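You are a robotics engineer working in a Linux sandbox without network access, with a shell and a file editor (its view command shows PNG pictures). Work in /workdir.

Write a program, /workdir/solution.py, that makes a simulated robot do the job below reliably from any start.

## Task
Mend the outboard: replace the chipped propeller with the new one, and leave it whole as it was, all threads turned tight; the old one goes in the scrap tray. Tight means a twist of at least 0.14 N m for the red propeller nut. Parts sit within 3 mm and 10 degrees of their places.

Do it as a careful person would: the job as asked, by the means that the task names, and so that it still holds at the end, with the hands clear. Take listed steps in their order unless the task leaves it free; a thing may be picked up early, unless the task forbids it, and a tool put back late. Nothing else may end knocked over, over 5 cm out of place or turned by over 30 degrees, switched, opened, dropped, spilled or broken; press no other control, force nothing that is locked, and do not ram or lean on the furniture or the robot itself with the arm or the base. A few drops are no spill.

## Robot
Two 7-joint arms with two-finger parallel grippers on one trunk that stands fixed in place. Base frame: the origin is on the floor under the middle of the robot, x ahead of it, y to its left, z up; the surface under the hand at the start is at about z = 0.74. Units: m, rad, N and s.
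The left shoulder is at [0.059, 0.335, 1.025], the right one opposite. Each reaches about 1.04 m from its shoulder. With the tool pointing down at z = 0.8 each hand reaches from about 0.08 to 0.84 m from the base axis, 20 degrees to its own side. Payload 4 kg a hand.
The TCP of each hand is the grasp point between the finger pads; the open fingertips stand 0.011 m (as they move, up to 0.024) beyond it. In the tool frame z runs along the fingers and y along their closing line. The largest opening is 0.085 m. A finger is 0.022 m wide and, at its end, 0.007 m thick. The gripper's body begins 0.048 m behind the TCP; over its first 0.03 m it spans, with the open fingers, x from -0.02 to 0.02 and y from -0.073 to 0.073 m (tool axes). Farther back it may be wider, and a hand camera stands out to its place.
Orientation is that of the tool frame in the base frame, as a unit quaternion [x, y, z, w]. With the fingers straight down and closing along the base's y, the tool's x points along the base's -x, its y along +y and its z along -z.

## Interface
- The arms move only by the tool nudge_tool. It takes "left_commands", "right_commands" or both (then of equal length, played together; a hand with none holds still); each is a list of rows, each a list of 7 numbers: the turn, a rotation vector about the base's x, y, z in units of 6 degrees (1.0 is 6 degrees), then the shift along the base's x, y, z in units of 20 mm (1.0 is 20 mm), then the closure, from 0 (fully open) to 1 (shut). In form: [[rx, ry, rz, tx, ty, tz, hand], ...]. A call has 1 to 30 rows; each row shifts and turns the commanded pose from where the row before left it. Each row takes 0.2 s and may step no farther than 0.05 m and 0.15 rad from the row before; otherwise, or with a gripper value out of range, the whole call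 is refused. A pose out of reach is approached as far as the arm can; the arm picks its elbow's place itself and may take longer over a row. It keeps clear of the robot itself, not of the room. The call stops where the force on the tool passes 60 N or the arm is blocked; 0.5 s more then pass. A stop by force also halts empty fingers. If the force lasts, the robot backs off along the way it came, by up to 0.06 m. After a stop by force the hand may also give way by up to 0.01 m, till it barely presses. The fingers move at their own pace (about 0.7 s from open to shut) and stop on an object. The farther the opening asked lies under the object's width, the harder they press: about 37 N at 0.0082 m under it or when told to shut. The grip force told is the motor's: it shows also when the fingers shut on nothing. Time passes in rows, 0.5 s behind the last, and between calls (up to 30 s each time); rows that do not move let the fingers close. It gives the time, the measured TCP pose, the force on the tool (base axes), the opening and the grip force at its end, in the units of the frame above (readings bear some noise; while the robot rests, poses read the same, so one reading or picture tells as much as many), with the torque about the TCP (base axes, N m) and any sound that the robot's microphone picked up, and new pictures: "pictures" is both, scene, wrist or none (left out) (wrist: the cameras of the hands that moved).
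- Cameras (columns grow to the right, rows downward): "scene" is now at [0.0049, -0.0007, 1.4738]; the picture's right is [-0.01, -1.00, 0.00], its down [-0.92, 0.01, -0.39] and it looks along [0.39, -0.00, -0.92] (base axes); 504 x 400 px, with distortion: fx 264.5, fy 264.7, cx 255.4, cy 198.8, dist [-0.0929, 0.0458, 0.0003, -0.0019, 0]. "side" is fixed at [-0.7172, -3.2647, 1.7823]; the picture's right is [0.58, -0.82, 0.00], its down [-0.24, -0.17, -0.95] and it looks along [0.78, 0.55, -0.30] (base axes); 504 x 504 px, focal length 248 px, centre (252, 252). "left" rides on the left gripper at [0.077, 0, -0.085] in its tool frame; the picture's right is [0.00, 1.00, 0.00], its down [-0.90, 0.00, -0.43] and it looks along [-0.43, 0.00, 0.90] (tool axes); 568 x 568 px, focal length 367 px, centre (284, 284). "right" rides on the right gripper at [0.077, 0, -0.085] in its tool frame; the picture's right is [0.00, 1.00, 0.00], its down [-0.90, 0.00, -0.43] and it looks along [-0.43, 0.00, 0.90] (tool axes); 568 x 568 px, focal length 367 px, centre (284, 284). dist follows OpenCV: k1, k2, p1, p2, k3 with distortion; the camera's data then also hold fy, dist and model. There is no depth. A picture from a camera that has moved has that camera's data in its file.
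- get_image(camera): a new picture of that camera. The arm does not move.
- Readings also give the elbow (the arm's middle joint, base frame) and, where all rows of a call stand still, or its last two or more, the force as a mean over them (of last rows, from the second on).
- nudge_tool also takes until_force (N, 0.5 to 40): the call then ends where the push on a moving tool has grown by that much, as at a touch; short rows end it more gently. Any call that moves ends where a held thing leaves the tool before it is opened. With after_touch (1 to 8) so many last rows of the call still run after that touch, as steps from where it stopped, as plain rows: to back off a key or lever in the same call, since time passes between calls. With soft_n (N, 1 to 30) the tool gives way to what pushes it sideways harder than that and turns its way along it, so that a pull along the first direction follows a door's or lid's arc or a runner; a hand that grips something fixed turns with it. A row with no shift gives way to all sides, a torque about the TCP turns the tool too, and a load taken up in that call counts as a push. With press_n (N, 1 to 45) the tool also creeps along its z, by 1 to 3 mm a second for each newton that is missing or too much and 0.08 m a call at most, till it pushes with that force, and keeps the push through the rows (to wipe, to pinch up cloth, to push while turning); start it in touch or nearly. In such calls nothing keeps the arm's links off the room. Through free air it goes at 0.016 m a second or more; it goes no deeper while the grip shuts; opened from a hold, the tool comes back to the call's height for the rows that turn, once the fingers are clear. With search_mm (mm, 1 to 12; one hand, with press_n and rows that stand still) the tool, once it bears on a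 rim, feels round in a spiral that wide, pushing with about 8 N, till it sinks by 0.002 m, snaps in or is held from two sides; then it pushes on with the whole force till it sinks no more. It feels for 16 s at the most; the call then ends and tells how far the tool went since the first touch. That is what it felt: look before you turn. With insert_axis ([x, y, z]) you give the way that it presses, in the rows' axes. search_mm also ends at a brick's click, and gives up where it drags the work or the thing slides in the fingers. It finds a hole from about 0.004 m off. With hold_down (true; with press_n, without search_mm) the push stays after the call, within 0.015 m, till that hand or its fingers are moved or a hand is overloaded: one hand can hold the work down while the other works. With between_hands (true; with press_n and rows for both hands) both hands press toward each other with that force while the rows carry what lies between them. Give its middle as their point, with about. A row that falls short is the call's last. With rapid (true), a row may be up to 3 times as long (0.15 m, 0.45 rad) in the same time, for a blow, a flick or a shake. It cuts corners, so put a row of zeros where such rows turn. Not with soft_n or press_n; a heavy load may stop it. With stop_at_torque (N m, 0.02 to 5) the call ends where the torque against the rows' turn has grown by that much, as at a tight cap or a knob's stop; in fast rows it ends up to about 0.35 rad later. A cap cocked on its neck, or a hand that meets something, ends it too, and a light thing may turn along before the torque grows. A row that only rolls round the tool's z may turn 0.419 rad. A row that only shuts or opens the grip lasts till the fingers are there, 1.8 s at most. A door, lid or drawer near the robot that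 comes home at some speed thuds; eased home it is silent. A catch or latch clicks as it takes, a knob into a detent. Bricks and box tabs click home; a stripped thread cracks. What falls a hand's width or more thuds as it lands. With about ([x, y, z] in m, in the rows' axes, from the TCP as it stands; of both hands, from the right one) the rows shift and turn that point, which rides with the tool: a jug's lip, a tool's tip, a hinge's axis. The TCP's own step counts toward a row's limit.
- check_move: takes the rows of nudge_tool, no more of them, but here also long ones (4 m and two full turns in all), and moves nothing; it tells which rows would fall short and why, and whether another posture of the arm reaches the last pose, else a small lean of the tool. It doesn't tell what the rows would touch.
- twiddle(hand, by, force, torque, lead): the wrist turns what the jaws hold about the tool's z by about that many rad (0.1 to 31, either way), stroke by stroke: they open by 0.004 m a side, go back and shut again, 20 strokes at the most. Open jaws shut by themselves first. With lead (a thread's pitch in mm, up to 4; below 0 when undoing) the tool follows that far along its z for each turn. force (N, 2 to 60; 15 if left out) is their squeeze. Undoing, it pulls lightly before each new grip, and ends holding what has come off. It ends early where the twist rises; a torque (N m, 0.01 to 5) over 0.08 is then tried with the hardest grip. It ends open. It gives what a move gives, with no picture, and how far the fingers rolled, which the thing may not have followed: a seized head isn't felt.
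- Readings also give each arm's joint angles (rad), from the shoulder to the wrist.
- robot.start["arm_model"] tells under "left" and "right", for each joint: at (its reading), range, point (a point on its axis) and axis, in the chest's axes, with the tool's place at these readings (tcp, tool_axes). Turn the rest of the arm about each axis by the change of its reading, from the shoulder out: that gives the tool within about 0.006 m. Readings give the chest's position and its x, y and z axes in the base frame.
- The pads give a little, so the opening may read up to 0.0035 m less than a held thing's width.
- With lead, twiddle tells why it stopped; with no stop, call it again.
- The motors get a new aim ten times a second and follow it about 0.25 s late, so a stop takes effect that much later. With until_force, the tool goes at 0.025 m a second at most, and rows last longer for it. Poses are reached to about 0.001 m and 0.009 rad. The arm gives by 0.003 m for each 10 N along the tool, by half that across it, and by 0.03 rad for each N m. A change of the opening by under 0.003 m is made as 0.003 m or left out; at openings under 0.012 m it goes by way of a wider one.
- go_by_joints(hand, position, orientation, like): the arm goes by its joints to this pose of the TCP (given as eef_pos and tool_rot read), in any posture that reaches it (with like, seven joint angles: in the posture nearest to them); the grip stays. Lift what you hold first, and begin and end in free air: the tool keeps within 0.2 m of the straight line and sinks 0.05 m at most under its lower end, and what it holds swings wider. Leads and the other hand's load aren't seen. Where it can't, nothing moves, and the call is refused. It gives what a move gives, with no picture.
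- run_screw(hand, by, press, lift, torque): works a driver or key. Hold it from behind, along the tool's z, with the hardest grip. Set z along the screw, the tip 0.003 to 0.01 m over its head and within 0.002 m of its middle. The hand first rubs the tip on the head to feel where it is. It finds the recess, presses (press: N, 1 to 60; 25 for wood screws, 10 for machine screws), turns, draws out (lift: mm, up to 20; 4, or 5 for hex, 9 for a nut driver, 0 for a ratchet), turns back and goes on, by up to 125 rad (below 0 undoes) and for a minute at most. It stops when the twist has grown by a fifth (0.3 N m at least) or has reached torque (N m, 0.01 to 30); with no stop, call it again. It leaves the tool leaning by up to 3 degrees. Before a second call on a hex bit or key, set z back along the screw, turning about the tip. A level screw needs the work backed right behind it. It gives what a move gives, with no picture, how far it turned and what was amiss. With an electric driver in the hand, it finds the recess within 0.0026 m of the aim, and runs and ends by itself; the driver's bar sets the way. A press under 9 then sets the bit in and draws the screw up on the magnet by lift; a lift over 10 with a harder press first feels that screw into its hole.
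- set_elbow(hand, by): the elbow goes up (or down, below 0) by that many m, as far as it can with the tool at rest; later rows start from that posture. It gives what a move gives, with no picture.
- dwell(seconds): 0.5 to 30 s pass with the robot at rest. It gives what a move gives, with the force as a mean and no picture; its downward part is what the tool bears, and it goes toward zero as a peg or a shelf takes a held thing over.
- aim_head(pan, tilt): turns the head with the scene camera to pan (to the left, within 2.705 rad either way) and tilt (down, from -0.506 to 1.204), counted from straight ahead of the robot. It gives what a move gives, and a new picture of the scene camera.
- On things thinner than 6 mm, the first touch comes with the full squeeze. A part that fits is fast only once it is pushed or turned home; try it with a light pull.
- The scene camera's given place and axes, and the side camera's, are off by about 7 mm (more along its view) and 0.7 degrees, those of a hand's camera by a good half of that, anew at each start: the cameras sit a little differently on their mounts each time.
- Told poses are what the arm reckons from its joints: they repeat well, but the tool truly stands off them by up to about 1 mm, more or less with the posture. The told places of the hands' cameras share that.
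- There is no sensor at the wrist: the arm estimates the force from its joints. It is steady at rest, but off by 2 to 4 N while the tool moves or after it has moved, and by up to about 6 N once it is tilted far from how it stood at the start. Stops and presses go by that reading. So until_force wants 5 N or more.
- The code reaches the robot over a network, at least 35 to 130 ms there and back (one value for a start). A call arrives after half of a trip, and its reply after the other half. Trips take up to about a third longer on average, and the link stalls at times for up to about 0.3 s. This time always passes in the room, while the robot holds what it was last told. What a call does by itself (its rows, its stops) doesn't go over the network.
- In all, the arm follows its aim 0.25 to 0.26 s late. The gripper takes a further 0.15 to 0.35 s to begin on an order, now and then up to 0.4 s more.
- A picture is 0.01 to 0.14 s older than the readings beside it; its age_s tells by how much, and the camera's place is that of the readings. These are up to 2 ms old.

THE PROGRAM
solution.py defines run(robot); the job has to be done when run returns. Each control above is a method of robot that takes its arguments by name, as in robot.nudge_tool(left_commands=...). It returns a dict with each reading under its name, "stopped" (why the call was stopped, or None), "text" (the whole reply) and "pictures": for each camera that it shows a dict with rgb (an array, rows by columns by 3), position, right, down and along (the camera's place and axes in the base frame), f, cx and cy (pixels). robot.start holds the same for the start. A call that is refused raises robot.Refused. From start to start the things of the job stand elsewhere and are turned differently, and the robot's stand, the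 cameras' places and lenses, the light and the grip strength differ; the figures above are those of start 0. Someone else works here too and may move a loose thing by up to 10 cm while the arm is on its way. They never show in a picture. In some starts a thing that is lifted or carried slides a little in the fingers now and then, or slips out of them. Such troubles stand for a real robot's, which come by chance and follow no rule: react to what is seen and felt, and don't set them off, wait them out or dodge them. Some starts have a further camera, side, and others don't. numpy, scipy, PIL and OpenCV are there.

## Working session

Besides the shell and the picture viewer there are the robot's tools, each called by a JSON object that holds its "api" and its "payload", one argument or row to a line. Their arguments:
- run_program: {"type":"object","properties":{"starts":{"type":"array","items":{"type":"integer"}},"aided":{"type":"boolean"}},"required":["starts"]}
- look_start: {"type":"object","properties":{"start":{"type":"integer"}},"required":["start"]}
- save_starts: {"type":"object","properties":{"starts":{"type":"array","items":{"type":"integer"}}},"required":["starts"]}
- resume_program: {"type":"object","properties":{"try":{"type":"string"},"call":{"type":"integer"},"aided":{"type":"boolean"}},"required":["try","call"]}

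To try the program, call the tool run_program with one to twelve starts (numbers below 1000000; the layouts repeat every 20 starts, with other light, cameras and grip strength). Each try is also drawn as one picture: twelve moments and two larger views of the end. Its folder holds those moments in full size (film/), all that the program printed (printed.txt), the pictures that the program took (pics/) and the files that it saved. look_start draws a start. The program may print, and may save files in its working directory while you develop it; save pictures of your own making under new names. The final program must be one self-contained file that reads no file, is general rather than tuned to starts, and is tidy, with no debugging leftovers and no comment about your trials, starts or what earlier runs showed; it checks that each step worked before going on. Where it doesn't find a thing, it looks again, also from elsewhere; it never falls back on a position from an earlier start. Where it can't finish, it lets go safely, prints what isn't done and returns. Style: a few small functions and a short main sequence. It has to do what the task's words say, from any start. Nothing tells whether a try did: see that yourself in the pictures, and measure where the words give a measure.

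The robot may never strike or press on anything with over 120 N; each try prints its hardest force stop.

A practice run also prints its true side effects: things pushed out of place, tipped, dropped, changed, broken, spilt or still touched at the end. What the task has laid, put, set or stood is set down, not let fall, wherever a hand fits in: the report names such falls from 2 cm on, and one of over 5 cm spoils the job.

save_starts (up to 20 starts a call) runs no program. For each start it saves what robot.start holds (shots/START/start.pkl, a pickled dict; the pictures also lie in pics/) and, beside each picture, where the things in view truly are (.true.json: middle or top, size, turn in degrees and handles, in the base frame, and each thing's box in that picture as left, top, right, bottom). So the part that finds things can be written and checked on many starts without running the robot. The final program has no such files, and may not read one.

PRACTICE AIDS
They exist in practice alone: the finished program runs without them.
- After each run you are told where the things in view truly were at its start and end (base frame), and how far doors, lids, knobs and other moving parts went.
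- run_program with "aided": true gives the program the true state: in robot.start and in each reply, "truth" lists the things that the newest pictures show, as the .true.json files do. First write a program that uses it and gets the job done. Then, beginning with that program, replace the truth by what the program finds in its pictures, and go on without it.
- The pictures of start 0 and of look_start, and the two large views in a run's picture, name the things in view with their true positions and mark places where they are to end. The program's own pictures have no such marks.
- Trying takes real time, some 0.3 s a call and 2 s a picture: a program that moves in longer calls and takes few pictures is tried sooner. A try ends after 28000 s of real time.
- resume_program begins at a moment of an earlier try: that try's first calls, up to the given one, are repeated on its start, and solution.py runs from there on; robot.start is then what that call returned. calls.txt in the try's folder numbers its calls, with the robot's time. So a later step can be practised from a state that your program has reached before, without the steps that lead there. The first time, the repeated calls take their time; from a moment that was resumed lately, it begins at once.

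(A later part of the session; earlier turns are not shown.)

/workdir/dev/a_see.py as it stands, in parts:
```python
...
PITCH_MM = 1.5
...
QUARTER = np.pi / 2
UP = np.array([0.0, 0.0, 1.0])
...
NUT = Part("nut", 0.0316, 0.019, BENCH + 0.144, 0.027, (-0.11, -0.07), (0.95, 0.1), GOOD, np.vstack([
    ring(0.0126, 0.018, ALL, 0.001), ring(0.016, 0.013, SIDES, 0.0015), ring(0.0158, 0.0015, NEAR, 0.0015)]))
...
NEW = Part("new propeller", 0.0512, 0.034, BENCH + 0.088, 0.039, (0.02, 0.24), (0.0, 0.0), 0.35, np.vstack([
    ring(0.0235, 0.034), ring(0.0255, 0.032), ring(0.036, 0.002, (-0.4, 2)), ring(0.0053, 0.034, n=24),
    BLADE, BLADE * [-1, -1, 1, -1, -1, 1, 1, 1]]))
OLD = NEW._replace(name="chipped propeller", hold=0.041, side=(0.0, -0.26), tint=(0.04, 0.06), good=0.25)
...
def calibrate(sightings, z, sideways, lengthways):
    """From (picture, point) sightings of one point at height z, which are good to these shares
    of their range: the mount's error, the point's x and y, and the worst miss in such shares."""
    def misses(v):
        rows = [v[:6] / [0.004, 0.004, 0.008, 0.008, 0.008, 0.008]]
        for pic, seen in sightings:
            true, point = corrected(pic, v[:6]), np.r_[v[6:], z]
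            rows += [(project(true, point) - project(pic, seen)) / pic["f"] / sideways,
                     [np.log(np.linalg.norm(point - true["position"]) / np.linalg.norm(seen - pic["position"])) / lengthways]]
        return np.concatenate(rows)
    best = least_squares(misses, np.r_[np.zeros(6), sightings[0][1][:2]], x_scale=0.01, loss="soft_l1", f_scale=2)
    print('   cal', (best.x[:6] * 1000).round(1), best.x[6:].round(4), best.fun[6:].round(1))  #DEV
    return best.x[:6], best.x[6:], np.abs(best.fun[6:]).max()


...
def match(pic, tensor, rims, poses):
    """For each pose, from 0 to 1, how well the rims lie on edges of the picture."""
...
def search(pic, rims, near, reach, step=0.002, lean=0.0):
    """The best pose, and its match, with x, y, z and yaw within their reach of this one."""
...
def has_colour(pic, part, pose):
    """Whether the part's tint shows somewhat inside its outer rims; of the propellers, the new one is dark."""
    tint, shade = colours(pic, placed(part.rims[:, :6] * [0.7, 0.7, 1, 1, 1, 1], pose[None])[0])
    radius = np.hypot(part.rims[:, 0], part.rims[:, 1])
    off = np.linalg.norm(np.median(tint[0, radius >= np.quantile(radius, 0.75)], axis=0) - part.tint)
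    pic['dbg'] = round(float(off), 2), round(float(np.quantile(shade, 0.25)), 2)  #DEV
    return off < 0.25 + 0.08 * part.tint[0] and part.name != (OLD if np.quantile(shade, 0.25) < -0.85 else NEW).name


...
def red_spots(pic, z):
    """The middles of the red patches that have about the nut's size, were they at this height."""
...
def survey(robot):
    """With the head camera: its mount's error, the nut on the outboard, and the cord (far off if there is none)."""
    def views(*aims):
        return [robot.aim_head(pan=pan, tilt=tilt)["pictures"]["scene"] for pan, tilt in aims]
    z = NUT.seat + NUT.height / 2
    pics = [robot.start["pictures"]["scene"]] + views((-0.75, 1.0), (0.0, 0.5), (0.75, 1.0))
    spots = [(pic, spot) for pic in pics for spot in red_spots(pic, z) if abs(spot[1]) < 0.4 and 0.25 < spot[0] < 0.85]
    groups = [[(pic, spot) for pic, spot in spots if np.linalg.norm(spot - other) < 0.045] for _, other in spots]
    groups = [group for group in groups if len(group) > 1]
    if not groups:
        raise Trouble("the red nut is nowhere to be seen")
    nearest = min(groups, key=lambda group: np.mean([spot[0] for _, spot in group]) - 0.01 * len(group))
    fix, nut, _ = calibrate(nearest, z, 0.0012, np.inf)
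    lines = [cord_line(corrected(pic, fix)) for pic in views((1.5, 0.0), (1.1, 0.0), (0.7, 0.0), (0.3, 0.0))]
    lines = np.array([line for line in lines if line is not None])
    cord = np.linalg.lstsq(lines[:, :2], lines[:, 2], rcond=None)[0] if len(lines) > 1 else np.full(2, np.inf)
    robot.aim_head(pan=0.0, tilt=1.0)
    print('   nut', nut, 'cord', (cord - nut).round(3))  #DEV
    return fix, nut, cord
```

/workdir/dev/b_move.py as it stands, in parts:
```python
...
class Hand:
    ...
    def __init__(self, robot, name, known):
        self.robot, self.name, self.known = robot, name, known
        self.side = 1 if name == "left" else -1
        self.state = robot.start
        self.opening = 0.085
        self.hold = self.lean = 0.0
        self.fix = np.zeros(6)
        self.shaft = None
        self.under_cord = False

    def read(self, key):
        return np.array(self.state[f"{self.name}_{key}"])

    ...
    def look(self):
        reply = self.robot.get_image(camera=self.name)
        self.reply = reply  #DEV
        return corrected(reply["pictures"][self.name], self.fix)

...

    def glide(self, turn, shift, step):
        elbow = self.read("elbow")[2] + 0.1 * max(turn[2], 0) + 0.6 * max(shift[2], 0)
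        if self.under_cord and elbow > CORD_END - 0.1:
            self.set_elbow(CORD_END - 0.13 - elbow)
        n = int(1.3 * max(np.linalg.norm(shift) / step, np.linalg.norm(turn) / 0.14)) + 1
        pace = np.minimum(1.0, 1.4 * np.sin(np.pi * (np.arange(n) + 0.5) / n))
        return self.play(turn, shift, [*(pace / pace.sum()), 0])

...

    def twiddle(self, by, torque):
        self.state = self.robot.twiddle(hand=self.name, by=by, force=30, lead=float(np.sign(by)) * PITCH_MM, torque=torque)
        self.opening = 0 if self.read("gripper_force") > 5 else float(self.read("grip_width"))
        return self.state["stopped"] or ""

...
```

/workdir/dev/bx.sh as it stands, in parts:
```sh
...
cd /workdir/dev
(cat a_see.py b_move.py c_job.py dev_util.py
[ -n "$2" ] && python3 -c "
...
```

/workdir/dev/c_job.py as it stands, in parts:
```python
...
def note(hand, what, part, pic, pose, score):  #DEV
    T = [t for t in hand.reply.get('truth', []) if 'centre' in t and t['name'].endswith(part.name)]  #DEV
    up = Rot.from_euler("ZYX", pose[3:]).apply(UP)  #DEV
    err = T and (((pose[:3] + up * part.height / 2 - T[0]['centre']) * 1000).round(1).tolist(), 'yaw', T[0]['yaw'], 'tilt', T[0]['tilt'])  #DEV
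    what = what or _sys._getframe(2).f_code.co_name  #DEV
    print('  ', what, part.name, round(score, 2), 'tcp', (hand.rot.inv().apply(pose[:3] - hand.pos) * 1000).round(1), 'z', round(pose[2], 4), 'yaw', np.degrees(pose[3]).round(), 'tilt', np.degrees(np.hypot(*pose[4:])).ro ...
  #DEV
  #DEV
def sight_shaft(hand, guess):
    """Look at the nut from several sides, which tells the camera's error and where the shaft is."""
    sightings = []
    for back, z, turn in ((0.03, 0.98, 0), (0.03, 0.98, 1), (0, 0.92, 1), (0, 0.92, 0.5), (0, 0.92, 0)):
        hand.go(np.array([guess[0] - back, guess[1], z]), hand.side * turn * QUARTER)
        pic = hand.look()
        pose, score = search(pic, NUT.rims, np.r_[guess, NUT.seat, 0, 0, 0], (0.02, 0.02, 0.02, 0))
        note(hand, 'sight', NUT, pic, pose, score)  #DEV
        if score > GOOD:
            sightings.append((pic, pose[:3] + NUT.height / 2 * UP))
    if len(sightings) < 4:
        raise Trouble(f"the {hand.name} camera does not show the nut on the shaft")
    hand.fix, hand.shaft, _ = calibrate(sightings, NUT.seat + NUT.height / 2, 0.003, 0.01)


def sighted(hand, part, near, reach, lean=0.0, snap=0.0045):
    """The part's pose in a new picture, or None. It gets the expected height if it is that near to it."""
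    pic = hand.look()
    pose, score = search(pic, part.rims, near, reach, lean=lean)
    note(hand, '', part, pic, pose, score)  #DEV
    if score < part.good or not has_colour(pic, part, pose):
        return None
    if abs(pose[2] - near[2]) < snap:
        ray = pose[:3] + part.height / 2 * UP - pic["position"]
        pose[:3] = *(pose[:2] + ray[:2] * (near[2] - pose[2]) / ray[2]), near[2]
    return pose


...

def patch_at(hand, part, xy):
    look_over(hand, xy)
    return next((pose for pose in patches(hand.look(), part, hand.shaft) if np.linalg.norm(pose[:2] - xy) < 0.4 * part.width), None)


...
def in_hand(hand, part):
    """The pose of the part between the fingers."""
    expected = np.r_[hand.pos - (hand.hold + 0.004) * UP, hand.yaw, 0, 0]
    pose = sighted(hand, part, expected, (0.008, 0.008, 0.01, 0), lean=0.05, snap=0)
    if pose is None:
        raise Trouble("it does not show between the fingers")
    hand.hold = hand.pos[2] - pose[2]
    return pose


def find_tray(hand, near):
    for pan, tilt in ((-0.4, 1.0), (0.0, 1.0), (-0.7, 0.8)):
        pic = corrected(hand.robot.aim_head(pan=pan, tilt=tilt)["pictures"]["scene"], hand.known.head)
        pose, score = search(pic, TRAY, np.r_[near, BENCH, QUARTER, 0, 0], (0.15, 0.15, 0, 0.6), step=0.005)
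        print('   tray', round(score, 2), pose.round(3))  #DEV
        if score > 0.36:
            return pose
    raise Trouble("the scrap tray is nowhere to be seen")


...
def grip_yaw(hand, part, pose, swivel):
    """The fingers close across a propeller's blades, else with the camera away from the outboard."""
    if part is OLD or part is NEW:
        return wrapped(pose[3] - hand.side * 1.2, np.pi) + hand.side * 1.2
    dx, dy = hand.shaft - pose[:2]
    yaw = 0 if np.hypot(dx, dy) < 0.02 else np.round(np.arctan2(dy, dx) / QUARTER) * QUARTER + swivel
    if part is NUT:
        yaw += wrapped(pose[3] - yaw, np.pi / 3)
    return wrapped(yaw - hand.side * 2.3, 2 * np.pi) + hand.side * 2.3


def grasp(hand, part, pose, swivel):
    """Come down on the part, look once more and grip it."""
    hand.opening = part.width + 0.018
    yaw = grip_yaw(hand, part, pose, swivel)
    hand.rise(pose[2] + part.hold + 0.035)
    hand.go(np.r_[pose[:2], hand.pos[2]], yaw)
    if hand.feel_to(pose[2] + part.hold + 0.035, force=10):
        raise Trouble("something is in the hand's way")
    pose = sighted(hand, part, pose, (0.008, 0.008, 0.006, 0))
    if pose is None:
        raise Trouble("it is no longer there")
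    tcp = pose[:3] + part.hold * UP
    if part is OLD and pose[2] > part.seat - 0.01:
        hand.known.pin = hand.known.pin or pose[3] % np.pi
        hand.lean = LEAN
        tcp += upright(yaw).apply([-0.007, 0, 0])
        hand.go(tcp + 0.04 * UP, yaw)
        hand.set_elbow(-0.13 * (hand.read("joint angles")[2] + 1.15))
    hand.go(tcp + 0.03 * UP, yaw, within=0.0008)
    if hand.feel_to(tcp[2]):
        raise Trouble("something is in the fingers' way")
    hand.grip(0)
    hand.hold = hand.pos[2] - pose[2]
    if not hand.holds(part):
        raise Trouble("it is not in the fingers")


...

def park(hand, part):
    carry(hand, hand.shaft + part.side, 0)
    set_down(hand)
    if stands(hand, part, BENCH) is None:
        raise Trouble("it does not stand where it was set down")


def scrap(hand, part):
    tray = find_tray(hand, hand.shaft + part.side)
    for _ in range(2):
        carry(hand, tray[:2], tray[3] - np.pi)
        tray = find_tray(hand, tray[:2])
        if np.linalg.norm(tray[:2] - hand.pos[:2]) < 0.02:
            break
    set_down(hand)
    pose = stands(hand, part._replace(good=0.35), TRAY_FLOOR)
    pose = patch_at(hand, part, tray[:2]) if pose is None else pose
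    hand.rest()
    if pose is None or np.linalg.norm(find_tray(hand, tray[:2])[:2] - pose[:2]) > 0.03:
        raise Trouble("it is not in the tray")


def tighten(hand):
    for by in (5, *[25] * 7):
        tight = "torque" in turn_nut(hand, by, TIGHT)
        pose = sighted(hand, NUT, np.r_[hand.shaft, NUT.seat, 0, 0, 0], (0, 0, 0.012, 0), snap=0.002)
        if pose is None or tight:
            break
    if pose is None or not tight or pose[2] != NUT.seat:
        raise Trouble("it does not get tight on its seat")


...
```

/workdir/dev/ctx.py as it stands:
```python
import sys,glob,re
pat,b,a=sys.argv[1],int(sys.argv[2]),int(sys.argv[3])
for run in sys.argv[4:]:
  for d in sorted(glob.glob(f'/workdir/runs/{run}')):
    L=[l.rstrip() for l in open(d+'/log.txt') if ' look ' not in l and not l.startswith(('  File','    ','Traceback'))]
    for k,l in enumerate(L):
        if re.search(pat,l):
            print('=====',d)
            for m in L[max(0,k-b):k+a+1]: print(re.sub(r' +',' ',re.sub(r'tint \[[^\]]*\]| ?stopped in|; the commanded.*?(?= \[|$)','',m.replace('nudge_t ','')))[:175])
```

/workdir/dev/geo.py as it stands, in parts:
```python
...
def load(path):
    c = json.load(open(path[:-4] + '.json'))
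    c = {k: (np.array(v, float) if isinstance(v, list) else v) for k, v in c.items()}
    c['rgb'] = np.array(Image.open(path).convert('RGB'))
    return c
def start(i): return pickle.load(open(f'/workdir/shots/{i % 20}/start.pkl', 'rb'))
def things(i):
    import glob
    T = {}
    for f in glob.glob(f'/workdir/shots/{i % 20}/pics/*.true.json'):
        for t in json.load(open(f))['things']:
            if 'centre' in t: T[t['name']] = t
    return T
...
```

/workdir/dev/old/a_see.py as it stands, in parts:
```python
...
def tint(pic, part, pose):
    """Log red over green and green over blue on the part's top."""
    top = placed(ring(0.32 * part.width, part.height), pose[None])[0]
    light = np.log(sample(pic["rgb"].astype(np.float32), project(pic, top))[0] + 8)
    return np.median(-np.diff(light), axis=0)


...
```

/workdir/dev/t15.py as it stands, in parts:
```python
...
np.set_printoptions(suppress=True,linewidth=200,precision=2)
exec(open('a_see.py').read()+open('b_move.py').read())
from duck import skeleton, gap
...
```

```bash
cd /workdir/dev; python3 - <<'E'
import glob,re,collections,numpy as np
S=collections.defaultdict(list)
for f in glob.glob('/workdir/runs/04*/log.txt'):
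    for l in open(f):
        m=re.match(r'   (\w+) (new propeller|chipped propeller) ([\d.]+) tcp .* z ([\d.]+) .*col (\w+) \(([-\d.]+), ([-\d.]+)\) err (.*)',l)
        if m:
            e=re.match(r'\(\[([^\]]*)\]',m[8]); good=e and np.abs(np.array(e[1].split(','),float)).max()<12
            if good: S[m[1],m[2]].append(float(m[7]))
for k in sorted(S): print(k,np.sort(S[k]).tolist())
E
python3 ctx.py "in_hand chipped.*col False" 4 3 044_start35; grep -n "in_hand chipped" -B1 ../runs/044_start35/log.txt | cut -c1-60
```

```text
('grasp', 'chipped propeller') [-0.63, -0.61, -0.61, -0.58, -0.56, -0.56, -0.53, -0.53, -0.5, -0.48, -0.46, -0.46, -0.46, -0.45, -0.45, -0.43, -0.43, -0.4, -0.4]
('grasp', 'new propeller') [-1.47, -1.46, -1.42, -1.42, -1.4, -1.38, -1.38, -1.35, -1.35, -1.34, -1.33, -1.18]
('in_hand', 'chipped propeller') [-0.88, -0.82, -0.79, -0.79, -0.66, -0.66, -0.65, -0.65, -0.64, -0.64, -0.64, -0.62, -0.62, -0.61, -0.61, -0.58, -0.55]
('in_hand', 'new propeller') [-1.48, -1.43, -1.42, -1.37, -1.35, -1.35, -1.33, -1.28, -1.28, -1.28, -1.2]
('locate', 'new propeller') [-1.37, -1.37, -1.28, -1.27, -1.27, -1.26, -1.26, -1.23, -1.23, -1.22, -1.19, -1.15, -1.01]
('on_shaft', 'chipped propeller') [-0.49, -0.48, -0.48, -0.46, -0.46, -0.45, -0.44, -0.43, -0.43, -0.43, -0.43, -0.42, -0.42, -0.42, -0.42, -0.4, -0.38, -0.37, -0.37]
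('on_shaft', 'new propeller') [-1.48, -1.46, -1.43, -1.42, -1.42, -1.4, -1.39, -1.38, -1.32, -1.29, -1.28]
('stands', 'chipped propeller') [-0.5, -0.48, -0.46, -0.43, -0.43, -0.43, -0.43, -0.41, -0.4, -0.4, -0.4, -0.38, -0.37, -0.36, -0.35]
===== /workdir/runs/044_start35
#117 t424 r [0.4221, -0.0597, 0.8985] [-89.5 40. 0. ] F [1.3, 1.0, -2.0] w 0.0693 0.1 E 1.322
#118 t428 r {'until_force': 6} [0.421, -0.0598, 0.8688] [-89.5 40. 0. ] F [1.1, -0.5, -1.5] w 0.0693 0.1 E 1.3049
#119 t430 r [0.421, -0.0599, 0.869] [-89.4 40.1 -0. ] F [-1.1, -0.9, 0.0] w 0.0507 35.2 E 1.304
#120 t437 r {'until_force': 40} [0.4214, -0.0592, 0.9242] [-89.5 39.9 -0.2] F [-0.3, -1.9, -12.7] w 0.0507 35.1 E 1.3341
 in_hand chipped propeller 0.44 tcp [-20.3 0.7 35.6] z 0.8839 yaw -90.0 tilt 0.8 col False (0.02, -0.88) err ([-1.1, 2.3, -0.1], 'yaw', -90.0, 'tilt', 0)
The chipped propeller: it does not show between the fingers.
#122 t439 r {'until_force': 6} [0.4215, -0.0595, 0.9221] [-89.5 40. -0.3] F [0.6, -1.5, -10.7] w 0.0507 35.2 E 1.3319 STOP row 2 (right hand): the force on the tool changed by
#123 t441 r [0.4215, -0.0595, 0.9221] [-89.5 40. -0.3] F [1.5, -0.4, -3.6] w 0.0717 0.2 E 1.3319
146-#121 look r [0.4222, -0.0538, 1.0388] TRUTH [["newpro", 
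147:   in_hand chipped propeller 0.44 tcp [-20.3   0.7  35.6
```

```bash
cd /workdir/dev; python3 - <<'E'
def rep(f,*pairs):
    s=open(f).read()
    for a,b in pairs:
        assert s.count(a)==1,(f,a)
        s=s.replace(a,b)
    open(f,'w').write(s)
rep('a_see.py',
 ("    return off < 0.25 + 0.08 * part.tint[0] and part.name != (OLD if np.quantile(shade, 0.25) < -0.85 else NEW).name\n",
  "    dark = np.quantile(shade, 0.25) < -0.82\n    return off < (0.35 if dark else 0.25) and part.name != (OLD if dark else NEW).name\n"),
 ("the mount's error, the point's x and y, and the worst miss in such shares.","the mount's error, and the point's x and y."),
 ("    return best.x[:6], best.x[6:], np.abs(best.fun[6:]).max()\n","    return best.x[:6], best.x[6:]\n"),
 ("fix, nut, _ = calibrate","fix, nut = calibrate"))
rep('c_job.py',
 ("hand.fix, hand.shaft, _ = calibrate","hand.fix, hand.shaft = calibrate"),
 ("""    for back, z, turn in ((0.03, 0.98, 0), (0.03, 0.98, 1), (0, 0.92, 1), (0, 0.92, 0.5), (0, 0.92, 0)):
""","""    for back, z, turn in ((0.03, 0.98, 0), (0.03, 0.98, 1), (0, 0.92, 1), (0, 0.92, 0.5), (0, 0.92, 0),
                          (0.02, 0.96, 0.25), (0.02, 0.96, 0.75), (0, 0.93, 0.75), (0, 0.93, 0.25)):
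"""),
 ("""            sightings.append((pic, pose[:3] + NUT.height / 2 * UP))
""","""            sightings.append((pic, pose[:3] + NUT.height / 2 * UP))
        if len(sightings) == 5:
            break
"""),
 ("def sighted(hand, part, near, reach, lean=0.0, snap=0.0045):","def sighted(hand, part, near, reach, snap=0.0045):"),
 ("search(pic, part.rims, near, reach, lean=lean)","search(pic, part.rims, near, reach)"),
 ("""    pose = sighted(hand, part, expected, (0.008, 0.008, 0.01, 0), lean=0.05, snap=0)
    if pose is None:
""","""    pic = hand.look()  #DEV
    pose, score = search(pic, part.rims, expected, (0.008, 0.008, 0.01, 0), lean=0.05)
    note(hand, 'in_hand', part, pic, pose, score)  #DEV
    if score < part.good:
"""),
 ("    yaw = 0 if np.hypot(dx, dy) < 0.02 else np.round(np.arctan2(dy, dx) / QUARTER) * QUARTER + swivel\n",
  "    yaw = swivel + (np.round(np.arctan2(dy, dx) / QUARTER) * QUARTER if np.hypot(dx, dy) > 0.02 else 0)\n"),
 ("pose = sighted(hand, part, pose, (0.008, 0.008, 0.006, 0))","pose = sighted(hand, part._replace(good=0.8 * part.good), pose, (0.008, 0.008, 0.006, 0))"),
 ("(0, 0, 0.012, 0), snap=0.002)","(0.002, 0.002, 0.012, 0), snap=0.003)"))
s=open('c_job.py').read().replace("    pic = hand.look()  #DEV\n    pose, score = search(pic,","    pic = hand.look()\n    pose, score = search(pic,"); open('c_job.py','w').write(s)
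E
cat > build.sh <<'E'
#!/bin/bash
cd /workdir/dev
cat a_see.py b_move.py c_job.py z_log.py | sed 's/print("The new propeller is on.*/print("Done.")/' > ../solution.py
E
chmod +x build.sh; ./build.sh; python3 -c "import ast;ast.parse(open('/workdir/solution.py').read())"
```

```text
(no output)
```

{"api": "run_program", "payload": {
  "starts": [21,35,41,25,26,27,28,29,32,37,38,79],
  "aided": true
}}

```text
start 21: the program ran to its end; ended at 867 s after 244 calls; force stops 0; side effects: none; picture: runs/051_start21/film.png
truly, at the start (base frame, m): new propeller middle [0.37, 0.321, 0.757], turned -53.0 degrees; brass thrust washer middle [0.423, 0.095, 0.866], turned -90.0 degrees; zinc anode middle [0.423, 0.095, 0.877], turned -90.0 degrees; red propeller nut middle [0.423, 0.095, 0.893], turned -90.0 degrees; chipped propeller middle [0.423, 0.095, 0.845], turned -90.0 degrees; scrap tray top [0.423, -0.167, 0.743], turned 90.0 degrees; scrap tray middle [0.423, -0.167, 0.755], turned -90.0 degrees; electric outboard leaflet middle [0.701, 0.107, 0.873], turned -86.0 degrees
truly, at the end (base frame, m): new propeller middle [0.423, 0.095, 0.845], turned -90.0 degrees; brass thrust washer middle [0.422, 0.095, 0.866], turned -91.0 degrees; zinc anode middle [0.423, 0.095, 0.877], turned -90.0 degrees; red propeller nut middle [0.423, 0.095, 0.893], turned -89.0 degrees; chipped propeller middle [0.42, -0.158, 0.761], turned -90.0 degrees; scrap tray top [0.423, -0.167, 0.743], turned 90.0 degrees; scrap tray middle [0.423, -0.167, 0.755], turned -90.0 degrees; remote receiver middle [0.563, -0.47, 0.752], turned 0.0 degrees; distributor cap middle [0.513, 0.72, 0.79], turned -90.0 degrees; decoy wing middle [0.316, -0.56, 0.759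], turned 0.0 degrees; battery hatch middle [0.563, -0.605, 0.752], turned -90.0 degrees
Done.

start 35: the program ran to its end; ended at 859 s after 238 calls; force stops 0; side effects: none; picture: runs/051_start35/film.png
truly, at the start (base frame, m): new propeller middle [0.389, 0.128, 0.757], turned -175.0 degrees; zinc anode middle [0.423, -0.055, 0.877], turned -90.0 degrees; red propeller nut middle [0.423, -0.055, 0.893], turned -90.0 degrees; chipped propeller middle [0.423, -0.055, 0.845], turned -90.0 degrees; scrap tray top [0.423, -0.317, 0.743], turned 90.0 degrees; scrap tray middle [0.423, -0.317, 0.755], turned -90.0 degrees
truly, at the end (base frame, m): new propeller middle [0.423, -0.055, 0.845], turned -89.0 degrees; brass thrust washer middle [0.423, -0.054, 0.866], turned -91.0 degrees; zinc anode middle [0.423, -0.055, 0.877], turned -96.0 degrees; red propeller nut middle [0.423, -0.055, 0.893], turned -90.0 degrees; chipped propeller middle [0.421, -0.311, 0.761], turned -90.0 degrees; scrap tray top [0.423, -0.317, 0.743], turned 90.0 degrees; scrap tray middle [0.423, -0.317, 0.755], turned -90.0 degrees; remote receiver middle [0.563, -0.62, 0.752], turned 0.0 degrees; distributor cap middle [0.513, 0.57, 0.79], turned -90.0 degrees; decoy wing middle [0.316, -0.71, 0.759], turned 0.0 degrees; electric outboard leaflet middle [0.69, -0.14, 0.873], turned -87.0 degrees
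The nut: it is no longer there.
Done.

start 41: the program ran to its end; ended at 867 s after 234 calls; force stops 0; side effects: none; picture: runs/051_start41/film.png
truly, at the start (base frame, m): new propeller middle [0.37, 0.321, 0.757], turned -53.0 degrees; zinc anode middle [0.423, 0.095, 0.877], turned -90.0 degrees; red propeller nut middle [0.423, 0.095, 0.893], turned -90.0 degrees; chipped propeller middle [0.423, 0.095, 0.845], turned -90.0 degrees; scrap tray top [0.423, -0.167, 0.743], turned 90.0 degrees; scrap tray middle [0.423, -0.167, 0.755], turned -90.0 degrees
truly, at the end (base frame, m): new propeller middle [0.423, 0.094, 0.845], turned -90.0 degrees; brass thrust washer middle [0.422, 0.095, 0.866], turned -90.0 degrees; zinc anode middle [0.423, 0.095, 0.877], turned -90.0 degrees; red propeller nut middle [0.423, 0.095, 0.893], turned -91.0 degrees; chipped propeller middle [0.42, -0.158, 0.761], turned -90.0 degrees; scrap tray top [0.423, -0.167, 0.743], turned 90.0 degrees; scrap tray middle [0.423, -0.167, 0.755], turned -90.0 degrees; remote receiver middle [0.563, -0.47, 0.752], turned 0.0 degrees; distributor cap middle [0.513, 0.72, 0.79], turned -90.0 degrees; decoy wing middle [0.316, -0.56, 0.759], turned 0.0 degrees; battery hatch middle [0.563, -0.605, 0.752], turned -90.0 degrees
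Done.

start 25: the program ran to its end; ended at 846 s after 231 calls; force stops 0; side effects: none; picture: runs/051_start25/film.png
truly, at the start (base frame, m): new propeller middle [0.459, 0.261, 0.757], turned -121.0 degrees; brass thrust washer middle [0.423, -0.005, 0.866], turned -90.0 degrees; zinc anode middle [0.423, -0.005, 0.877], turned -90.0 degrees; red propeller nut middle [0.423, -0.005, 0.893], turned -90.0 degrees; chipped propeller middle [0.423, -0.005, 0.845], turned -90.0 degrees; scrap tray top [0.423, -0.267, 0.743], turned 90.0 degrees; scrap tray middle [0.423, -0.267, 0.755], turned -90.0 degrees; electric outboard leaflet middle [0.707, -0.093, 0.873], turned -87.0 degrees
truly, at the end (base frame, m): new propeller middle [0.423, -0.005, 0.845], turned -90.0 degrees; brass thrust washer middle [0.422, -0.005, 0.866], turned -90.0 degrees; zinc anode middle [0.424, -0.005, 0.877], turned -90.0 degrees; red propeller nut middle [0.423, -0.005, 0.893], turned -89.0 degrees; chipped propeller middle [0.421, -0.26, 0.761], turned -91.0 degrees; scrap tray top [0.423, -0.267, 0.743], turned 90.0 degrees; scrap tray middle [0.423, -0.267, 0.755], turned -90.0 degrees; remote receiver middle [0.563, -0.57, 0.752], turned 0.0 degrees; distributor cap middle [0.513, 0.62, 0.79], turned -90.0 degrees; decoy wing middle [0.316, -0.66, 0.759], turned 0.0 degrees; electric outboard leaflet middle [0.707, -0.093, 0.873], turned -87.0 degrees; battery hatch middle [0.563, -0.705, 0.752], turned -90.0 degrees
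Done.

start 26: the program ran to its end; ended at 921 s after 254 calls; force stops 0; side effects: none; picture: runs/051_start26/film.png
truly, at the start (base frame, m): new propeller middle [0.549, 0.299, 0.757], turned -121.0 degrees; zinc anode middle [0.423, -0.005, 0.877], turned -90.0 degrees; red propeller nut middle [0.423, -0.005, 0.893], turned -90.0 degrees; chipped propeller middle [0.423, -0.005, 0.845], turned -90.0 degrees; scrap tray top [0.423, -0.267, 0.743], turned 90.0 degrees; electric outboard leaflet middle [0.612, -0.083, 0.873], turned -90.0 degrees; scrap tray middle [0.423, -0.267, 0.755], turned -90.0 degrees
truly, at the end (base frame, m): new propeller middle [0.423, -0.006, 0.845], turned -90.0 degrees; brass thrust washer middle [0.423, -0.004, 0.866], turned -44.0 degrees; zinc anode middle [0.423, -0.005, 0.877], turned -90.0 degrees; red propeller nut middle [0.423, -0.005, 0.893], turned -90.0 degrees; chipped propeller middle [0.423, -0.26, 0.761], turned -90.0 degrees; scrap tray top [0.423, -0.267, 0.743], turned 90.0 degrees; scrap tray middle [0.423, -0.267, 0.755], turned -90.0 degrees; remote receiver middle [0.563, -0.57, 0.752], turned 0.0 degrees; distributor cap middle [0.513, 0.62, 0.79], turned -90.0 degrees; electric outboard leaflet middle [0.612, -0.083, 0.873], turned -90.0 degrees; decoy wing middle [0.316, -0.66, 0.759], turned 0.0 degrees; battery hatch middle [0.563, -0.705, 0.752], turned -90.0 degrees
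The washer: it has slipped from the fingers.
The washer: it has slipped from the fingers.
Done.

start 27: the program ran to its end; ended at 854 s after 236 calls; force stops 0; side effects: none; picture: runs/051_start27/film.png
truly, at the start (base frame, m): new propeller middle [0.346, 0.253, 0.757], turned -49.0 degrees; brass thrust washer middle [0.423, -0.005, 0.866], turned -90.0 degrees; zinc anode middle [0.423, -0.005, 0.877], turned -90.0 degrees; red propeller nut middle [0.423, -0.005, 0.893], turned -90.0 degrees; chipped propeller middle [0.423, -0.005, 0.845], turned -90.0 degrees; scrap tray top [0.423, -0.267, 0.743], turned 90.0 degrees; scrap tray middle [0.423, -0.267, 0.755], turned -90.0 degrees; electric outboard leaflet middle [0.659, -0.049, 0.873], turned -88.0 degrees
truly, at the end (base frame, m): new propeller middle [0.423, -0.006, 0.845], turned -90.0 degrees; brass thrust washer middle [0.422, -0.005, 0.866], turned -91.0 degrees; zinc anode middle [0.423, -0.004, 0.877], turned -89.0 degrees; red propeller nut middle [0.423, -0.005, 0.893], turned -89.0 degrees; chipped propeller middle [0.426, -0.26, 0.761], turned -90.0 degrees; scrap tray top [0.423, -0.267, 0.743], turned 90.0 degrees; scrap tray middle [0.423, -0.267, 0.755], turned -90.0 degrees; remote receiver middle [0.563, -0.57, 0.752], turned 0.0 degrees; distributor cap middle [0.513, 0.62, 0.79], turned -90.0 degrees; decoy wing middle [0.316, -0.66, 0.759], turned 0.0 degrees; electric outboard leaflet middle [0.659, -0.049, 0.873], turned -88.0 degrees; battery hatch middle [0.563, -0.705, 0.752], turned -90.0 degrees
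Done.

start 28: the program ran to its end; ended at 845 s after 233 calls; force stops 0; side effects: none; picture: runs/051_start28/film.png
truly, at the start (base frame, m): new propeller middle [0.471, 0.16, 0.757], turned -113.0 degrees; brass thrust washer middle [0.523, -0.055, 0.866], turned -90.0 degrees; zinc anode middle [0.523, -0.055, 0.877], turned -90.0 degrees; red propeller nut middle [0.523, -0.055, 0.893], turned -90.0 degrees; chipped propeller middle [0.523, -0.055, 0.845], turned -90.0 degrees; scrap tray top [0.523, -0.317, 0.743], turned 90.0 degrees; scrap tray middle [0.523, -0.317, 0.755], turned -90.0 degrees; electric outboard leaflet middle [0.769, 0.006, 0.873], turned -104.0 degrees
truly, at the end (base frame, m): new propeller middle [0.523, -0.055, 0.845], turned -90.0 degrees; brass thrust washer middle [0.523, -0.054, 0.866], turned -90.0 degrees; zinc anode middle [0.522, -0.055, 0.877], turned -90.0 degrees; red propeller nut middle [0.523, -0.055, 0.893], turned -91.0 degrees; chipped propeller middle [0.525, -0.311, 0.761], turned -89.0 degrees; scrap tray top [0.523, -0.317, 0.743], turned 90.0 degrees; scrap tray middle [0.523, -0.317, 0.755], turned -90.0 degrees; decoy wing middle [0.416, -0.71, 0.759], turned 0.0 degrees; distributor cap middle [0.613, 0.57, 0.79], turned -90.0 degrees; remote receiver middle [0.663, -0.62, 0.752], turned 0.0 degrees
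Done.

start 29: the program ran to its end; ended at 876 s after 247 calls; force stops 0; side effects: none; picture: runs/051_start29/film.png
truly, at the start (base frame, m): new propeller middle [0.45, 0.252, 0.757], turned 34.0 degrees; brass thrust washer middle [0.473, 0.045, 0.866], turned -90.0 degrees; zinc anode middle [0.473, 0.045, 0.877], turned -90.0 degrees; red propeller nut middle [0.473, 0.045, 0.893], turned -90.0 degrees; chipped propeller middle [0.473, 0.045, 0.845], turned -90.0 degrees; scrap tray top [0.473, -0.217, 0.743], turned 90.0 degrees; scrap tray middle [0.473, -0.217, 0.755], turned -90.0 degrees; electric outboard leaflet middle [0.717, 0.132, 0.873], turned -102.0 degrees
truly, at the end (base frame, m): new propeller middle [0.473, 0.044, 0.845], turned 90.0 degrees; brass thrust washer middle [0.472, 0.045, 0.866], turned -90.0 degrees; zinc anode middle [0.472, 0.045, 0.877], turned -90.0 degrees; red propeller nut middle [0.473, 0.045, 0.893], turned -91.0 degrees; chipped propeller middle [0.474, -0.208, 0.761], turned -90.0 degrees; scrap tray top [0.473, -0.217, 0.743], turned 90.0 degrees; scrap tray middle [0.473, -0.217, 0.755], turned -90.0 degrees; distributor cap middle [0.563, 0.67, 0.79], turned -90.0 degrees; remote receiver middle [0.613, -0.52, 0.752], turned 0.0 degrees; decoy wing middle [0.366, -0.61, 0.759], turned 0.0 degrees; electric outboard leaflet middle [0.717, 0.132, 0.873], turned -102.0 degrees
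The anode: it is no longer there.
Done.

start 32: the program ran to its end; ended at 874 s after 229 calls; force stops 0; side effects: none; picture: runs/051_start32/film.png
truly, at the start (base frame, m): new propeller middle [0.366, 0.292, 0.757], turned 174.0 degrees; zinc anode middle [0.423, -0.005, 0.877], turned -90.0 degrees; red propeller nut middle [0.423, -0.005, 0.893], turned -90.0 degrees; chipped propeller middle [0.423, -0.005, 0.845], turned -90.0 degrees; scrap tray top [0.423, -0.267, 0.743], turned 90.0 degrees; scrap tray middle [0.423, -0.267, 0.755], turned -90.0 degrees; electric outboard leaflet middle [0.692, 0.052, 0.873], turned -96.0 degrees
truly, at the end (base frame, m): new propeller middle [0.423, -0.005, 0.845], turned -89.0 degrees; brass thrust washer middle [0.422, -0.005, 0.866], turned -90.0 degrees; zinc anode middle [0.423, -0.004, 0.877], turned -90.0 degrees; red propeller nut middle [0.423, -0.005, 0.893], turned -17.0 degrees; chipped propeller middle [0.421, -0.262, 0.761], turned -91.0 degrees; scrap tray top [0.423, -0.267, 0.743], turned 90.0 degrees; scrap tray middle [0.423, -0.267, 0.755], turned -90.0 degrees; remote receiver middle [0.563, -0.57, 0.752], turned 0.0 degrees; distributor cap middle [0.513, 0.62, 0.79], turned -90.0 degrees; decoy wing middle [0.316, -0.66, 0.759], turned 0.0 degrees; electric outboard leaflet middle [0.692, 0.052, 0.873], turned -96.0 degrees; battery hatch middle [0.563, -0.705, 0.752], turned -90.0 degrees
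Done.

start 37: the program ran to its end; ended at 863 s after 231 calls; force stops 0; side effects: none; picture: runs/051_start37/film.png
truly, at the start (base frame, m): new propeller middle [0.466, 0.205, 0.757], turned 102.0 degrees; brass thrust washer middle [0.473, -0.005, 0.866], turned -90.0 degrees; zinc anode middle [0.473, -0.005, 0.877], turned -90.0 degrees; red propeller nut middle [0.473, -0.005, 0.893], turned -90.0 degrees; chipped propeller middle [0.473, -0.005, 0.845], turned -90.0 degrees; scrap tray top [0.473, -0.267, 0.743], turned 90.0 degrees
truly, at the end (base frame, m): new propeller middle [0.473, -0.005, 0.845], turned 90.0 degrees; brass thrust washer middle [0.472, -0.005, 0.866], turned -90.0 degrees; zinc anode middle [0.472, -0.005, 0.877], turned -90.0 degrees; red propeller nut middle [0.473, -0.005, 0.893], turned -90.0 degrees; chipped propeller middle [0.47, -0.26, 0.761], turned -89.0 degrees; scrap tray top [0.473, -0.267, 0.743], turned 90.0 degrees; scrap tray middle [0.473, -0.267, 0.755], turned -90.0 degrees; distributor cap middle [0.563, 0.62, 0.79], turned -90.0 degrees; remote receiver middle [0.613, -0.57, 0.752], turned 0.0 degrees; decoy wing middle [0.366, -0.66, 0.759], turned 0.0 degrees
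Done.

start 38: the program ran to its end; ended at 838 s after 231 calls; force stops 0; side effects: none; picture: runs/051_start38/film.png
truly, at the start (base frame, m): new propeller middle [0.418, 0.262, 0.757], turned -10.0 degrees; zinc anode middle [0.473, 0.045, 0.877], turned -90.0 degrees; red propeller nut middle [0.473, 0.045, 0.893], turned -90.0 degrees; chipped propeller middle [0.473, 0.045, 0.845], turned -90.0 degrees; scrap tray top [0.473, -0.217, 0.743], turned 90.0 degrees
truly, at the end (base frame, m): new propeller middle [0.473, 0.044, 0.845], turned 90.0 degrees; brass thrust washer middle [0.473, 0.045, 0.866], turned -89.0 degrees; zinc anode middle [0.473, 0.045, 0.877], turned -89.0 degrees; red propeller nut middle [0.473, 0.045, 0.893], turned -90.0 degrees; chipped propeller middle [0.472, -0.21, 0.761], turned -90.0 degrees; scrap tray top [0.473, -0.217, 0.743], turned 90.0 degrees; scrap tray middle [0.473, -0.217, 0.755], turned -90.0 degrees; distributor cap middle [0.563, 0.67, 0.79], turned -90.0 degrees; remote receiver middle [0.613, -0.52, 0.752], turned 0.0 degrees; decoy wing middle [0.366, -0.61, 0.759], turned 0.0 degrees
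Done.

start 79: the program ran to its end; ended at 898 s after 250 calls; force stops 0; side effects: none; picture: runs/051_start79/film.png
truly, at the start (base frame, m): new propeller middle [0.457, 0.106, 0.757], turned 162.0 degrees; brass thrust washer middle [0.473, -0.105, 0.866], turned -90.0 degrees; zinc anode middle [0.473, -0.105, 0.877], turned -90.0 degrees; red propeller nut middle [0.473, -0.105, 0.893], turned -90.0 degrees; chipped propeller middle [0.473, -0.105, 0.845], turned -90.0 degrees; scrap tray top [0.473, -0.367, 0.743], turned 90.0 degrees; scrap tray middle [0.473, -0.367, 0.755], turned -90.0 degrees; electric outboard leaflet middle [0.726, -0.198, 0.873], turned -83.0 degrees
truly, at the end (base frame, m): new propeller middle [0.473, -0.105, 0.845], turned 90.0 degrees; brass thrust washer middle [0.473, -0.105, 0.866], turned -91.0 degrees; zinc anode middle [0.473, -0.104, 0.877], turned -91.0 degrees; red propeller nut middle [0.473, -0.105, 0.893], turned -86.0 degrees; chipped propeller middle [0.473, -0.358, 0.761], turned -89.0 degrees; scrap tray top [0.473, -0.367, 0.743], turned 90.0 degrees; scrap tray middle [0.473, -0.367, 0.755], turned -90.0 degrees; distributor cap middle [0.563, 0.52, 0.79], turned -90.0 degrees; remote receiver middle [0.613, -0.67, 0.752], turned 0.0 degrees; decoy wing middle [0.366, -0.76, 0.759], turned 0.0 degrees; electric outboard leaflet middle [0.726, -0.198, 0.873], turned -83.0 degrees
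The new propeller: it has slipped from the fingers.
Done.
```

```bash
cd /workdir/dev; for r in 051_start32 051_start79 051_start25; do echo $r; grep -E "twiddle|tighten|underside" ../runs/$r/log.txt | tail -10 | sed 's/  */ /g' | cut -c1-420; done; grep -h -o -E "nut middle[^;]*" /dev/null; grep -h "tighten nut" ../runs/044*/log.txt ../runs/051*/log.txt | grep -o "'yaw', [-0-9.]*" | xargs | sed "s/yaw, //g" | fold -w 200
```

```text
051_start32
 underside 0.8691
 underside 0.8926
#213 t656 twiddle r {'by': 5, 'force': 30, 'lead': 1.5, 'torque': 0.25} [0.4228, -0.0045, 0.9211] [73.3 0.2 0.1] F [-1.3, -0.9, 0.9] w 0.0472 0.0 E 1.382 ['fingers rolled: 4.992', 'strokes: 2']
 tighten nut 0.61 tcp [-0.1 -0. 21.8] z 0.8926 yaw 12.0 tilt 0.0 col True (0.09, -1.26) err ([0.7, 0.7, 0.1], 'yaw', -17.0, 'tilt', 0)
#216 t723 twiddle r {'by': 25, 'force': 30, 'lead': 1.5, 'torque': 0.25} [0.4229, -0.0045, 0.9123] [13.4 -0.3 0.4] F [-0.8, -0.5, -0.2] w 0.0472 0.1 E 1.338 ['fingers rolled: 13.614', 'strokes: 5']
 tighten nut 0.63 tcp [ 0.2 0.1 26.3] z 0.8889 yaw 74.0 tilt 0.0 col True (0.09, -1.45) err ([1.2, 1.0, -0.6], 'yaw', -76.0, 'tilt', 0)
#220 t788 twiddle r {'by': 25, 'force': 30, 'lead': 1.5, 'torque': 0.25} [0.423, -0.0046, 0.9133] [13.3 -0.1 0.8] F [-1.3, -0.1, 0.2] w 0.0472 0.0 E 1.3381 ['fingers rolled: 12.566', 'strokes: 5']
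 tighten nut 0.63 tcp [-0.7 -0.6 28.7] z 0.886 yaw 74.0 tilt 0.0 col True (0.11, -1.45) err ([1.1, 0.9, -0.5], 'yaw', -76.0, 'tilt', 0)
#223 t861 twiddle r {'by': 25, 'force': 30, 'lead': 1.5, 'torque': 0.25} [0.4234, -0.0048, 0.9124] [128.9 0.2 0.1] F [-0.9, -0.1, -1.3] w 0.0464 0.0 E 1.3791 STOP the twist at the wrist rose to the torque asked for ['fingers rolled: 11.449', 'strokes: 6']
 tighten nut 0.6 tcp [ 0.7 -0.1 30.7] z 0.884 yaw -47.0 tilt 0.0 col True (0.04, -1.17) err ([1.2, 0.5, 0.5], 'yaw', -17.0, 'tilt', 0)
051_start79
 underside 0.8689
 underside 0.8919
#235 t705 twiddle r {'by': 5, 'force': 30, 'lead': 1.5, 'torque': 0.25} [0.472, -0.106, 0.9183] [73.7 0. 0. ] F [0.7, -1.2, -1.8] w 0.0471 0.0 E 1.3902 ['fingers rolled: 4.992', 'strokes: 2']
 tighten nut 0.62 tcp [-0.1 -0.5 23. ] z 0.8912 yaw 13.0 tilt 0.0 col True (0.06, -0.93) err ([-0.9, 0.8, -0.3], 'yaw', -15.0, 'tilt', 0)
#238 t773 twiddle r {'by': 25, 'force': 30, 'lead': 1.5, 'torque': 0.25} [0.4729, -0.1046, 0.9125] [-6.4 0.3 -0.2] F [2.0, -2.5, -3.0] w 0.0471 0.0 E 1.316 ['fingers rolled: 13.963', 'strokes: 5']
 tighten nut 0.63 tcp [-0.5 0.1 27.8] z 0.8874 yaw -66.0 tilt 0.0 col True (0.07, -1.28) err ([-0.2, 0.8, -1.1], 'yaw', -96.0, 'tilt', 0)
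#241 t838 twiddle r {'by': 25, 'force': 30, 'lead': 1.5, 'torque': 0.25} [0.4724, -0.1048, 0.9127] [3.6 0.3 0.4] F [3.5, -2.6, 1.3] w 0.0471 0.0 E 1.3571 ['fingers rolled: 12.392', 'strokes: 5']
 tighten nut 0.63 tcp [-0.2 0.9 30.8] z 0.8841 yaw 3.0 tilt 0.0 col True (0.12, -1.35) err ([-0.4, 1.0, -1.4], 'yaw', -86.0, 'tilt', 0)
#244 t883 twiddle r {'by': 25, 'force': 30, 'lead': 1.5, 'torque': 0.25} [0.4725, -0.1048, 0.914] [62. 0.2 0.5] F [1.5, -2.4, -1.3] w 0.0471 0.0 E 1.3781 STOP the twist at the wrist rose to the torque asked for ['fingers rolled: 5.62', 'strokes: 4']
 tighten nut 0.6 tcp [-0.8 -0.4 32. ] z 0.8834 yaw -57.0 tilt 0.0 col True (0.04, -0.98) err ([-0.8, 0.9, -0.1], 'yaw', -86.0, 'tilt', 0)
051_start25
 underside 0.8692
 underside 0.8923
#217 t648 twiddle r {'by': 5, 'force': 30, 'lead': 1.5, 'torque': 0.25} [0.4226, -0.0049, 0.9157] [73.5 0. 0. ] F [-1.0, 1.1, -1.6] w 0.0472 0.1 E 1.381 ['fingers rolled: 4.992', 'strokes: 2']
 tighten nut 0.63 tcp [ 0.6 -0.1 22.5] z 0.8925 yaw 73.0 tilt 0.0 col True (0.03, -1.19) err ([-0.9, -1.4, 1.0], 'yaw', -17.0, 'tilt', 0)
#220 t715 twiddle r {'by': 25, 'force': 30, 'lead': 1.5, 'torque': 0.25} [0.4221, -0.005, 0.9131] [13.7 -0.2 -0.1] F [0.0, -2.0, -0.9] w 0.0472 0.1 E 1.335 ['fingers rolled: 13.614', 'strokes: 5']
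 tighten nut 0.64 tcp [-1. -0.1 27.2] z 0.888 yaw 73.0 tilt 0.0 col True (0.06, -1.44) err ([0.4, -0.8, -0.5], 'yaw', -77.0, 'tilt', 0)
#223 t781 twiddle r {'by': 25, 'force': 30, 'lead': 1.5, 'torque': 0.25} [0.4232, -0.0048, 0.914] [13.6 -0.1 -0.2] F [-0.2, -1.6, -1.7] w 0.0472 0.1 E 1.334 ['fingers rolled: 12.566', 'strokes: 5']
 tighten nut 0.63 tcp [-0.5 0.2 29.7] z 0.8853 yaw -46.0 tilt 0.0 col True (0.05, -1.43) err ([-0.3, -0.9, -0.2], 'yaw', -77.0, 'tilt', 0)
#226 t836 twiddle r {'by': 25, 'force': 30, 'lead': 1.5, 'torque': 0.25} [0.4221, -0.005, 0.9148] [178.3 -0.6 0.1] F [-0.6, -2.5, -1.6] w 0.0475 0.1 E 1.3831 STOP the twist at the wrist rose to the torque asked for ['fingers rolled: 6.493', 'strokes: 5']
 tighten nut 0.58 tcp [ 0.1 0.2 30.2] z 0.8843 yaw -58.0 tilt 0.0 col True (0.06, -1.15) err ([-0.1, -1.2, 0.8], 'yaw', -89.0, 'tilt', 0)
-16.0 -86.0 -86.0 -89.0 -16.0 -57.0 -56.0 -90.0 -16.0 -46.0 -46.0 -89.0 -17.0 -47.0 -37.0 -89.0 -16.0 -87.0 -87.0 -88.0 -17.0 -58.0 -58.0 -91.0 -17.0 -97.0 -96.0 -91.0 -16.0 -57.0 -57.0 -90.0 -17.0 -8
6.0 -16.0 -85.0 -16.0 -86.0 -16.0 -86.0 -16.0 -85.0 -17.0 -86.0 -16.0 -86.0 -17.0 -86.0 -17.0 -57.0 -57.0 -91.0 -136.0 152.0 152.0 150.0 -15.0 -45.0 -45.0 -89.0 -17.0 -77.0 -77.0 -89.0 -17.0 -76.0 -77
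.0 -90.0 -16.0 -76.0 -76.0 -89.0 -17.0 -77.0 -77.0 -91.0 -18.0 -58.0 -58.0 -91.0 -17.0 -76.0 -76.0 -17.0 -16.0 -86.0 -86.0 -90.0 -16.0 -67.0 -67.0 -90.0 -16.0 -56.0 -56.0 -90.0 -17.0 -47.0 -47.0 -91.0
 -15.0 -96.0 -86.0 -86.0
```

```bash
cd /workdir/dev; cat > t20.py <<'E'
import pickle,os,numpy as np
np.set_printoptions(suppress=True,linewidth=200,precision=3)
from a_see import *
from geo import things
ids=sorted(map(int,os.listdir('/workdir/shots')),key=lambda i:(i%20,i)); E=[]; near=[]
for i in ids:
    st=pickle.load(open(f'/workdir/shots/{i}/start.pkl','rb')); o=np.array(things(i)['red propeller nut']['centre'])
    pic=st['pictures']['scene']
    S=[s for s in red_spots(pic,0.8935) if abs(s[1])<0.4 and 0.25<s[0]<0.85]
    d=[np.linalg.norm(s-o) for s in S]
    if not d or min(d)>0.03 or len(d)>1: print(i,o,S and np.array(S))
    else: E.append(min(d))
    u=(o-pic['position']); u/=np.linalg.norm(u)
    for h in('left','right'):
        P=np.array(st[h+'_eef_pos'])+np.outer(np.linspace(0,0.3,7),[0,0,1])-pic['position']
        near.append((round(np.linalg.norm(P-np.outer(P@u,u),axis=1).min(),3),i,h))
print(len(E),max(E)); print(sorted(near)[:8])
E
python3 t20.py
```

```text
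105 0.025310571977673717
[(np.float64(0.116), 43, 'left'), (np.float64(0.124), 3, 'right'), (np.float64(0.135), 70, 'right'), (np.float64(0.137), 44, 'right'), (np.float64(0.138), 23, 'left'), (np.float64(0.139), 57, 'left'), (np.float64(0.141), 84, 'right'), (np.float64(0.141), 88, 'left')]
```

```bash
cd /workdir/dev; python3 - <<'E'
def rep(f,*pairs):
    s=open(f).read()
    for a,b in pairs:
        assert s.count(a)==1,(f,a)
        s=s.replace(a,b)
    open(f,'w').write(s)
rep('c_job.py',
 ("""def tighten(hand):
    for by in (5, *[25] * 7):
""","""def tighten(hand):
    \"\"\"Run the nut down in spells, the first a short one, and look at it after each.\"\"\"
    for by in (5 * np.pi / 3, *[25] * 7):
"""),
 ("def find_tray(hand, near):\n","def find_tray(hand, near):\n    \"\"\"The tray's pose, from the head camera.\"\"\"\n"),
 ("def patch_at(hand, part, xy):\n","def patch_at(hand, part, xy):\n    \"\"\"The pose of a patch like the part at this place, or None.\"\"\"\n"),
 ("def park(hand, part):\n","def park(hand, part):\n    \"\"\"Stand the part on the bench in front of the outboard.\"\"\"\n"),
 ("def scrap(hand, part):\n","def scrap(hand, part):\n    \"\"\"Lay the part in the middle of the tray.\"\"\"\n"),
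)
rep('b_move.py',
 ("""    def glide(self, turn, shift, step):
""","""    def glide(self, turn, shift, step):
        \"\"\"One smooth move, with the elbow kept under the cord.\"\"\"
"""),
 ("""    def twiddle(self, by, torque):
        self.state = self.robot.twiddle(hand=self.name, by=by, force=30, lead=float(np.sign(by)) * PITCH_MM, torque=torque)
""","""    def twiddle(self, by, torque):
        lead = float(np.sign(by)) * PITCH_MM
        self.state = self.robot.twiddle(hand=self.name, by=by, force=30, lead=lead, torque=torque)
"""),
 ("""        self.under_cord = False

""","""        self.under_cord = False

"""),
 ("""        self.hold = self.lean = 0.0
        self.fix = np.zeros(6)
        self.shaft = None
""","""        self.lean = 0.0
        self.hold = 0.0             # height of the TCP over the underside of what it holds
        self.fix = np.zeros(6)      # error of the camera's mount
        self.shaft = None           # the shaft's x and y as this arm reckons them
"""))
E
cat > final.sh <<'E'
#!/bin/bash
cd /workdir/dev
cat a_see.py b_move.py c_job.py | grep -v '#DEV$' > ../solution.py
E
chmod +x final.sh; ./final.sh; cd ..; wc -l solution.py; python3 -m pyflakes solution.py 2>&1 | head; python3 -m pycodestyle --max-line-length=125 solution.py 2>&1 | head -20; awk 'length>120 {print FNR": "length}' solution.py | xargs; grep -n -E "DEV|note\(|dbg|truth|open\(|_sys" solution.py; python3 -c "import solution"
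```

```text
805 solution.py
python3.13: No module named pyflakes
python3.13: No module named pycodestyle
128: 126 213: 124 532: 132
```

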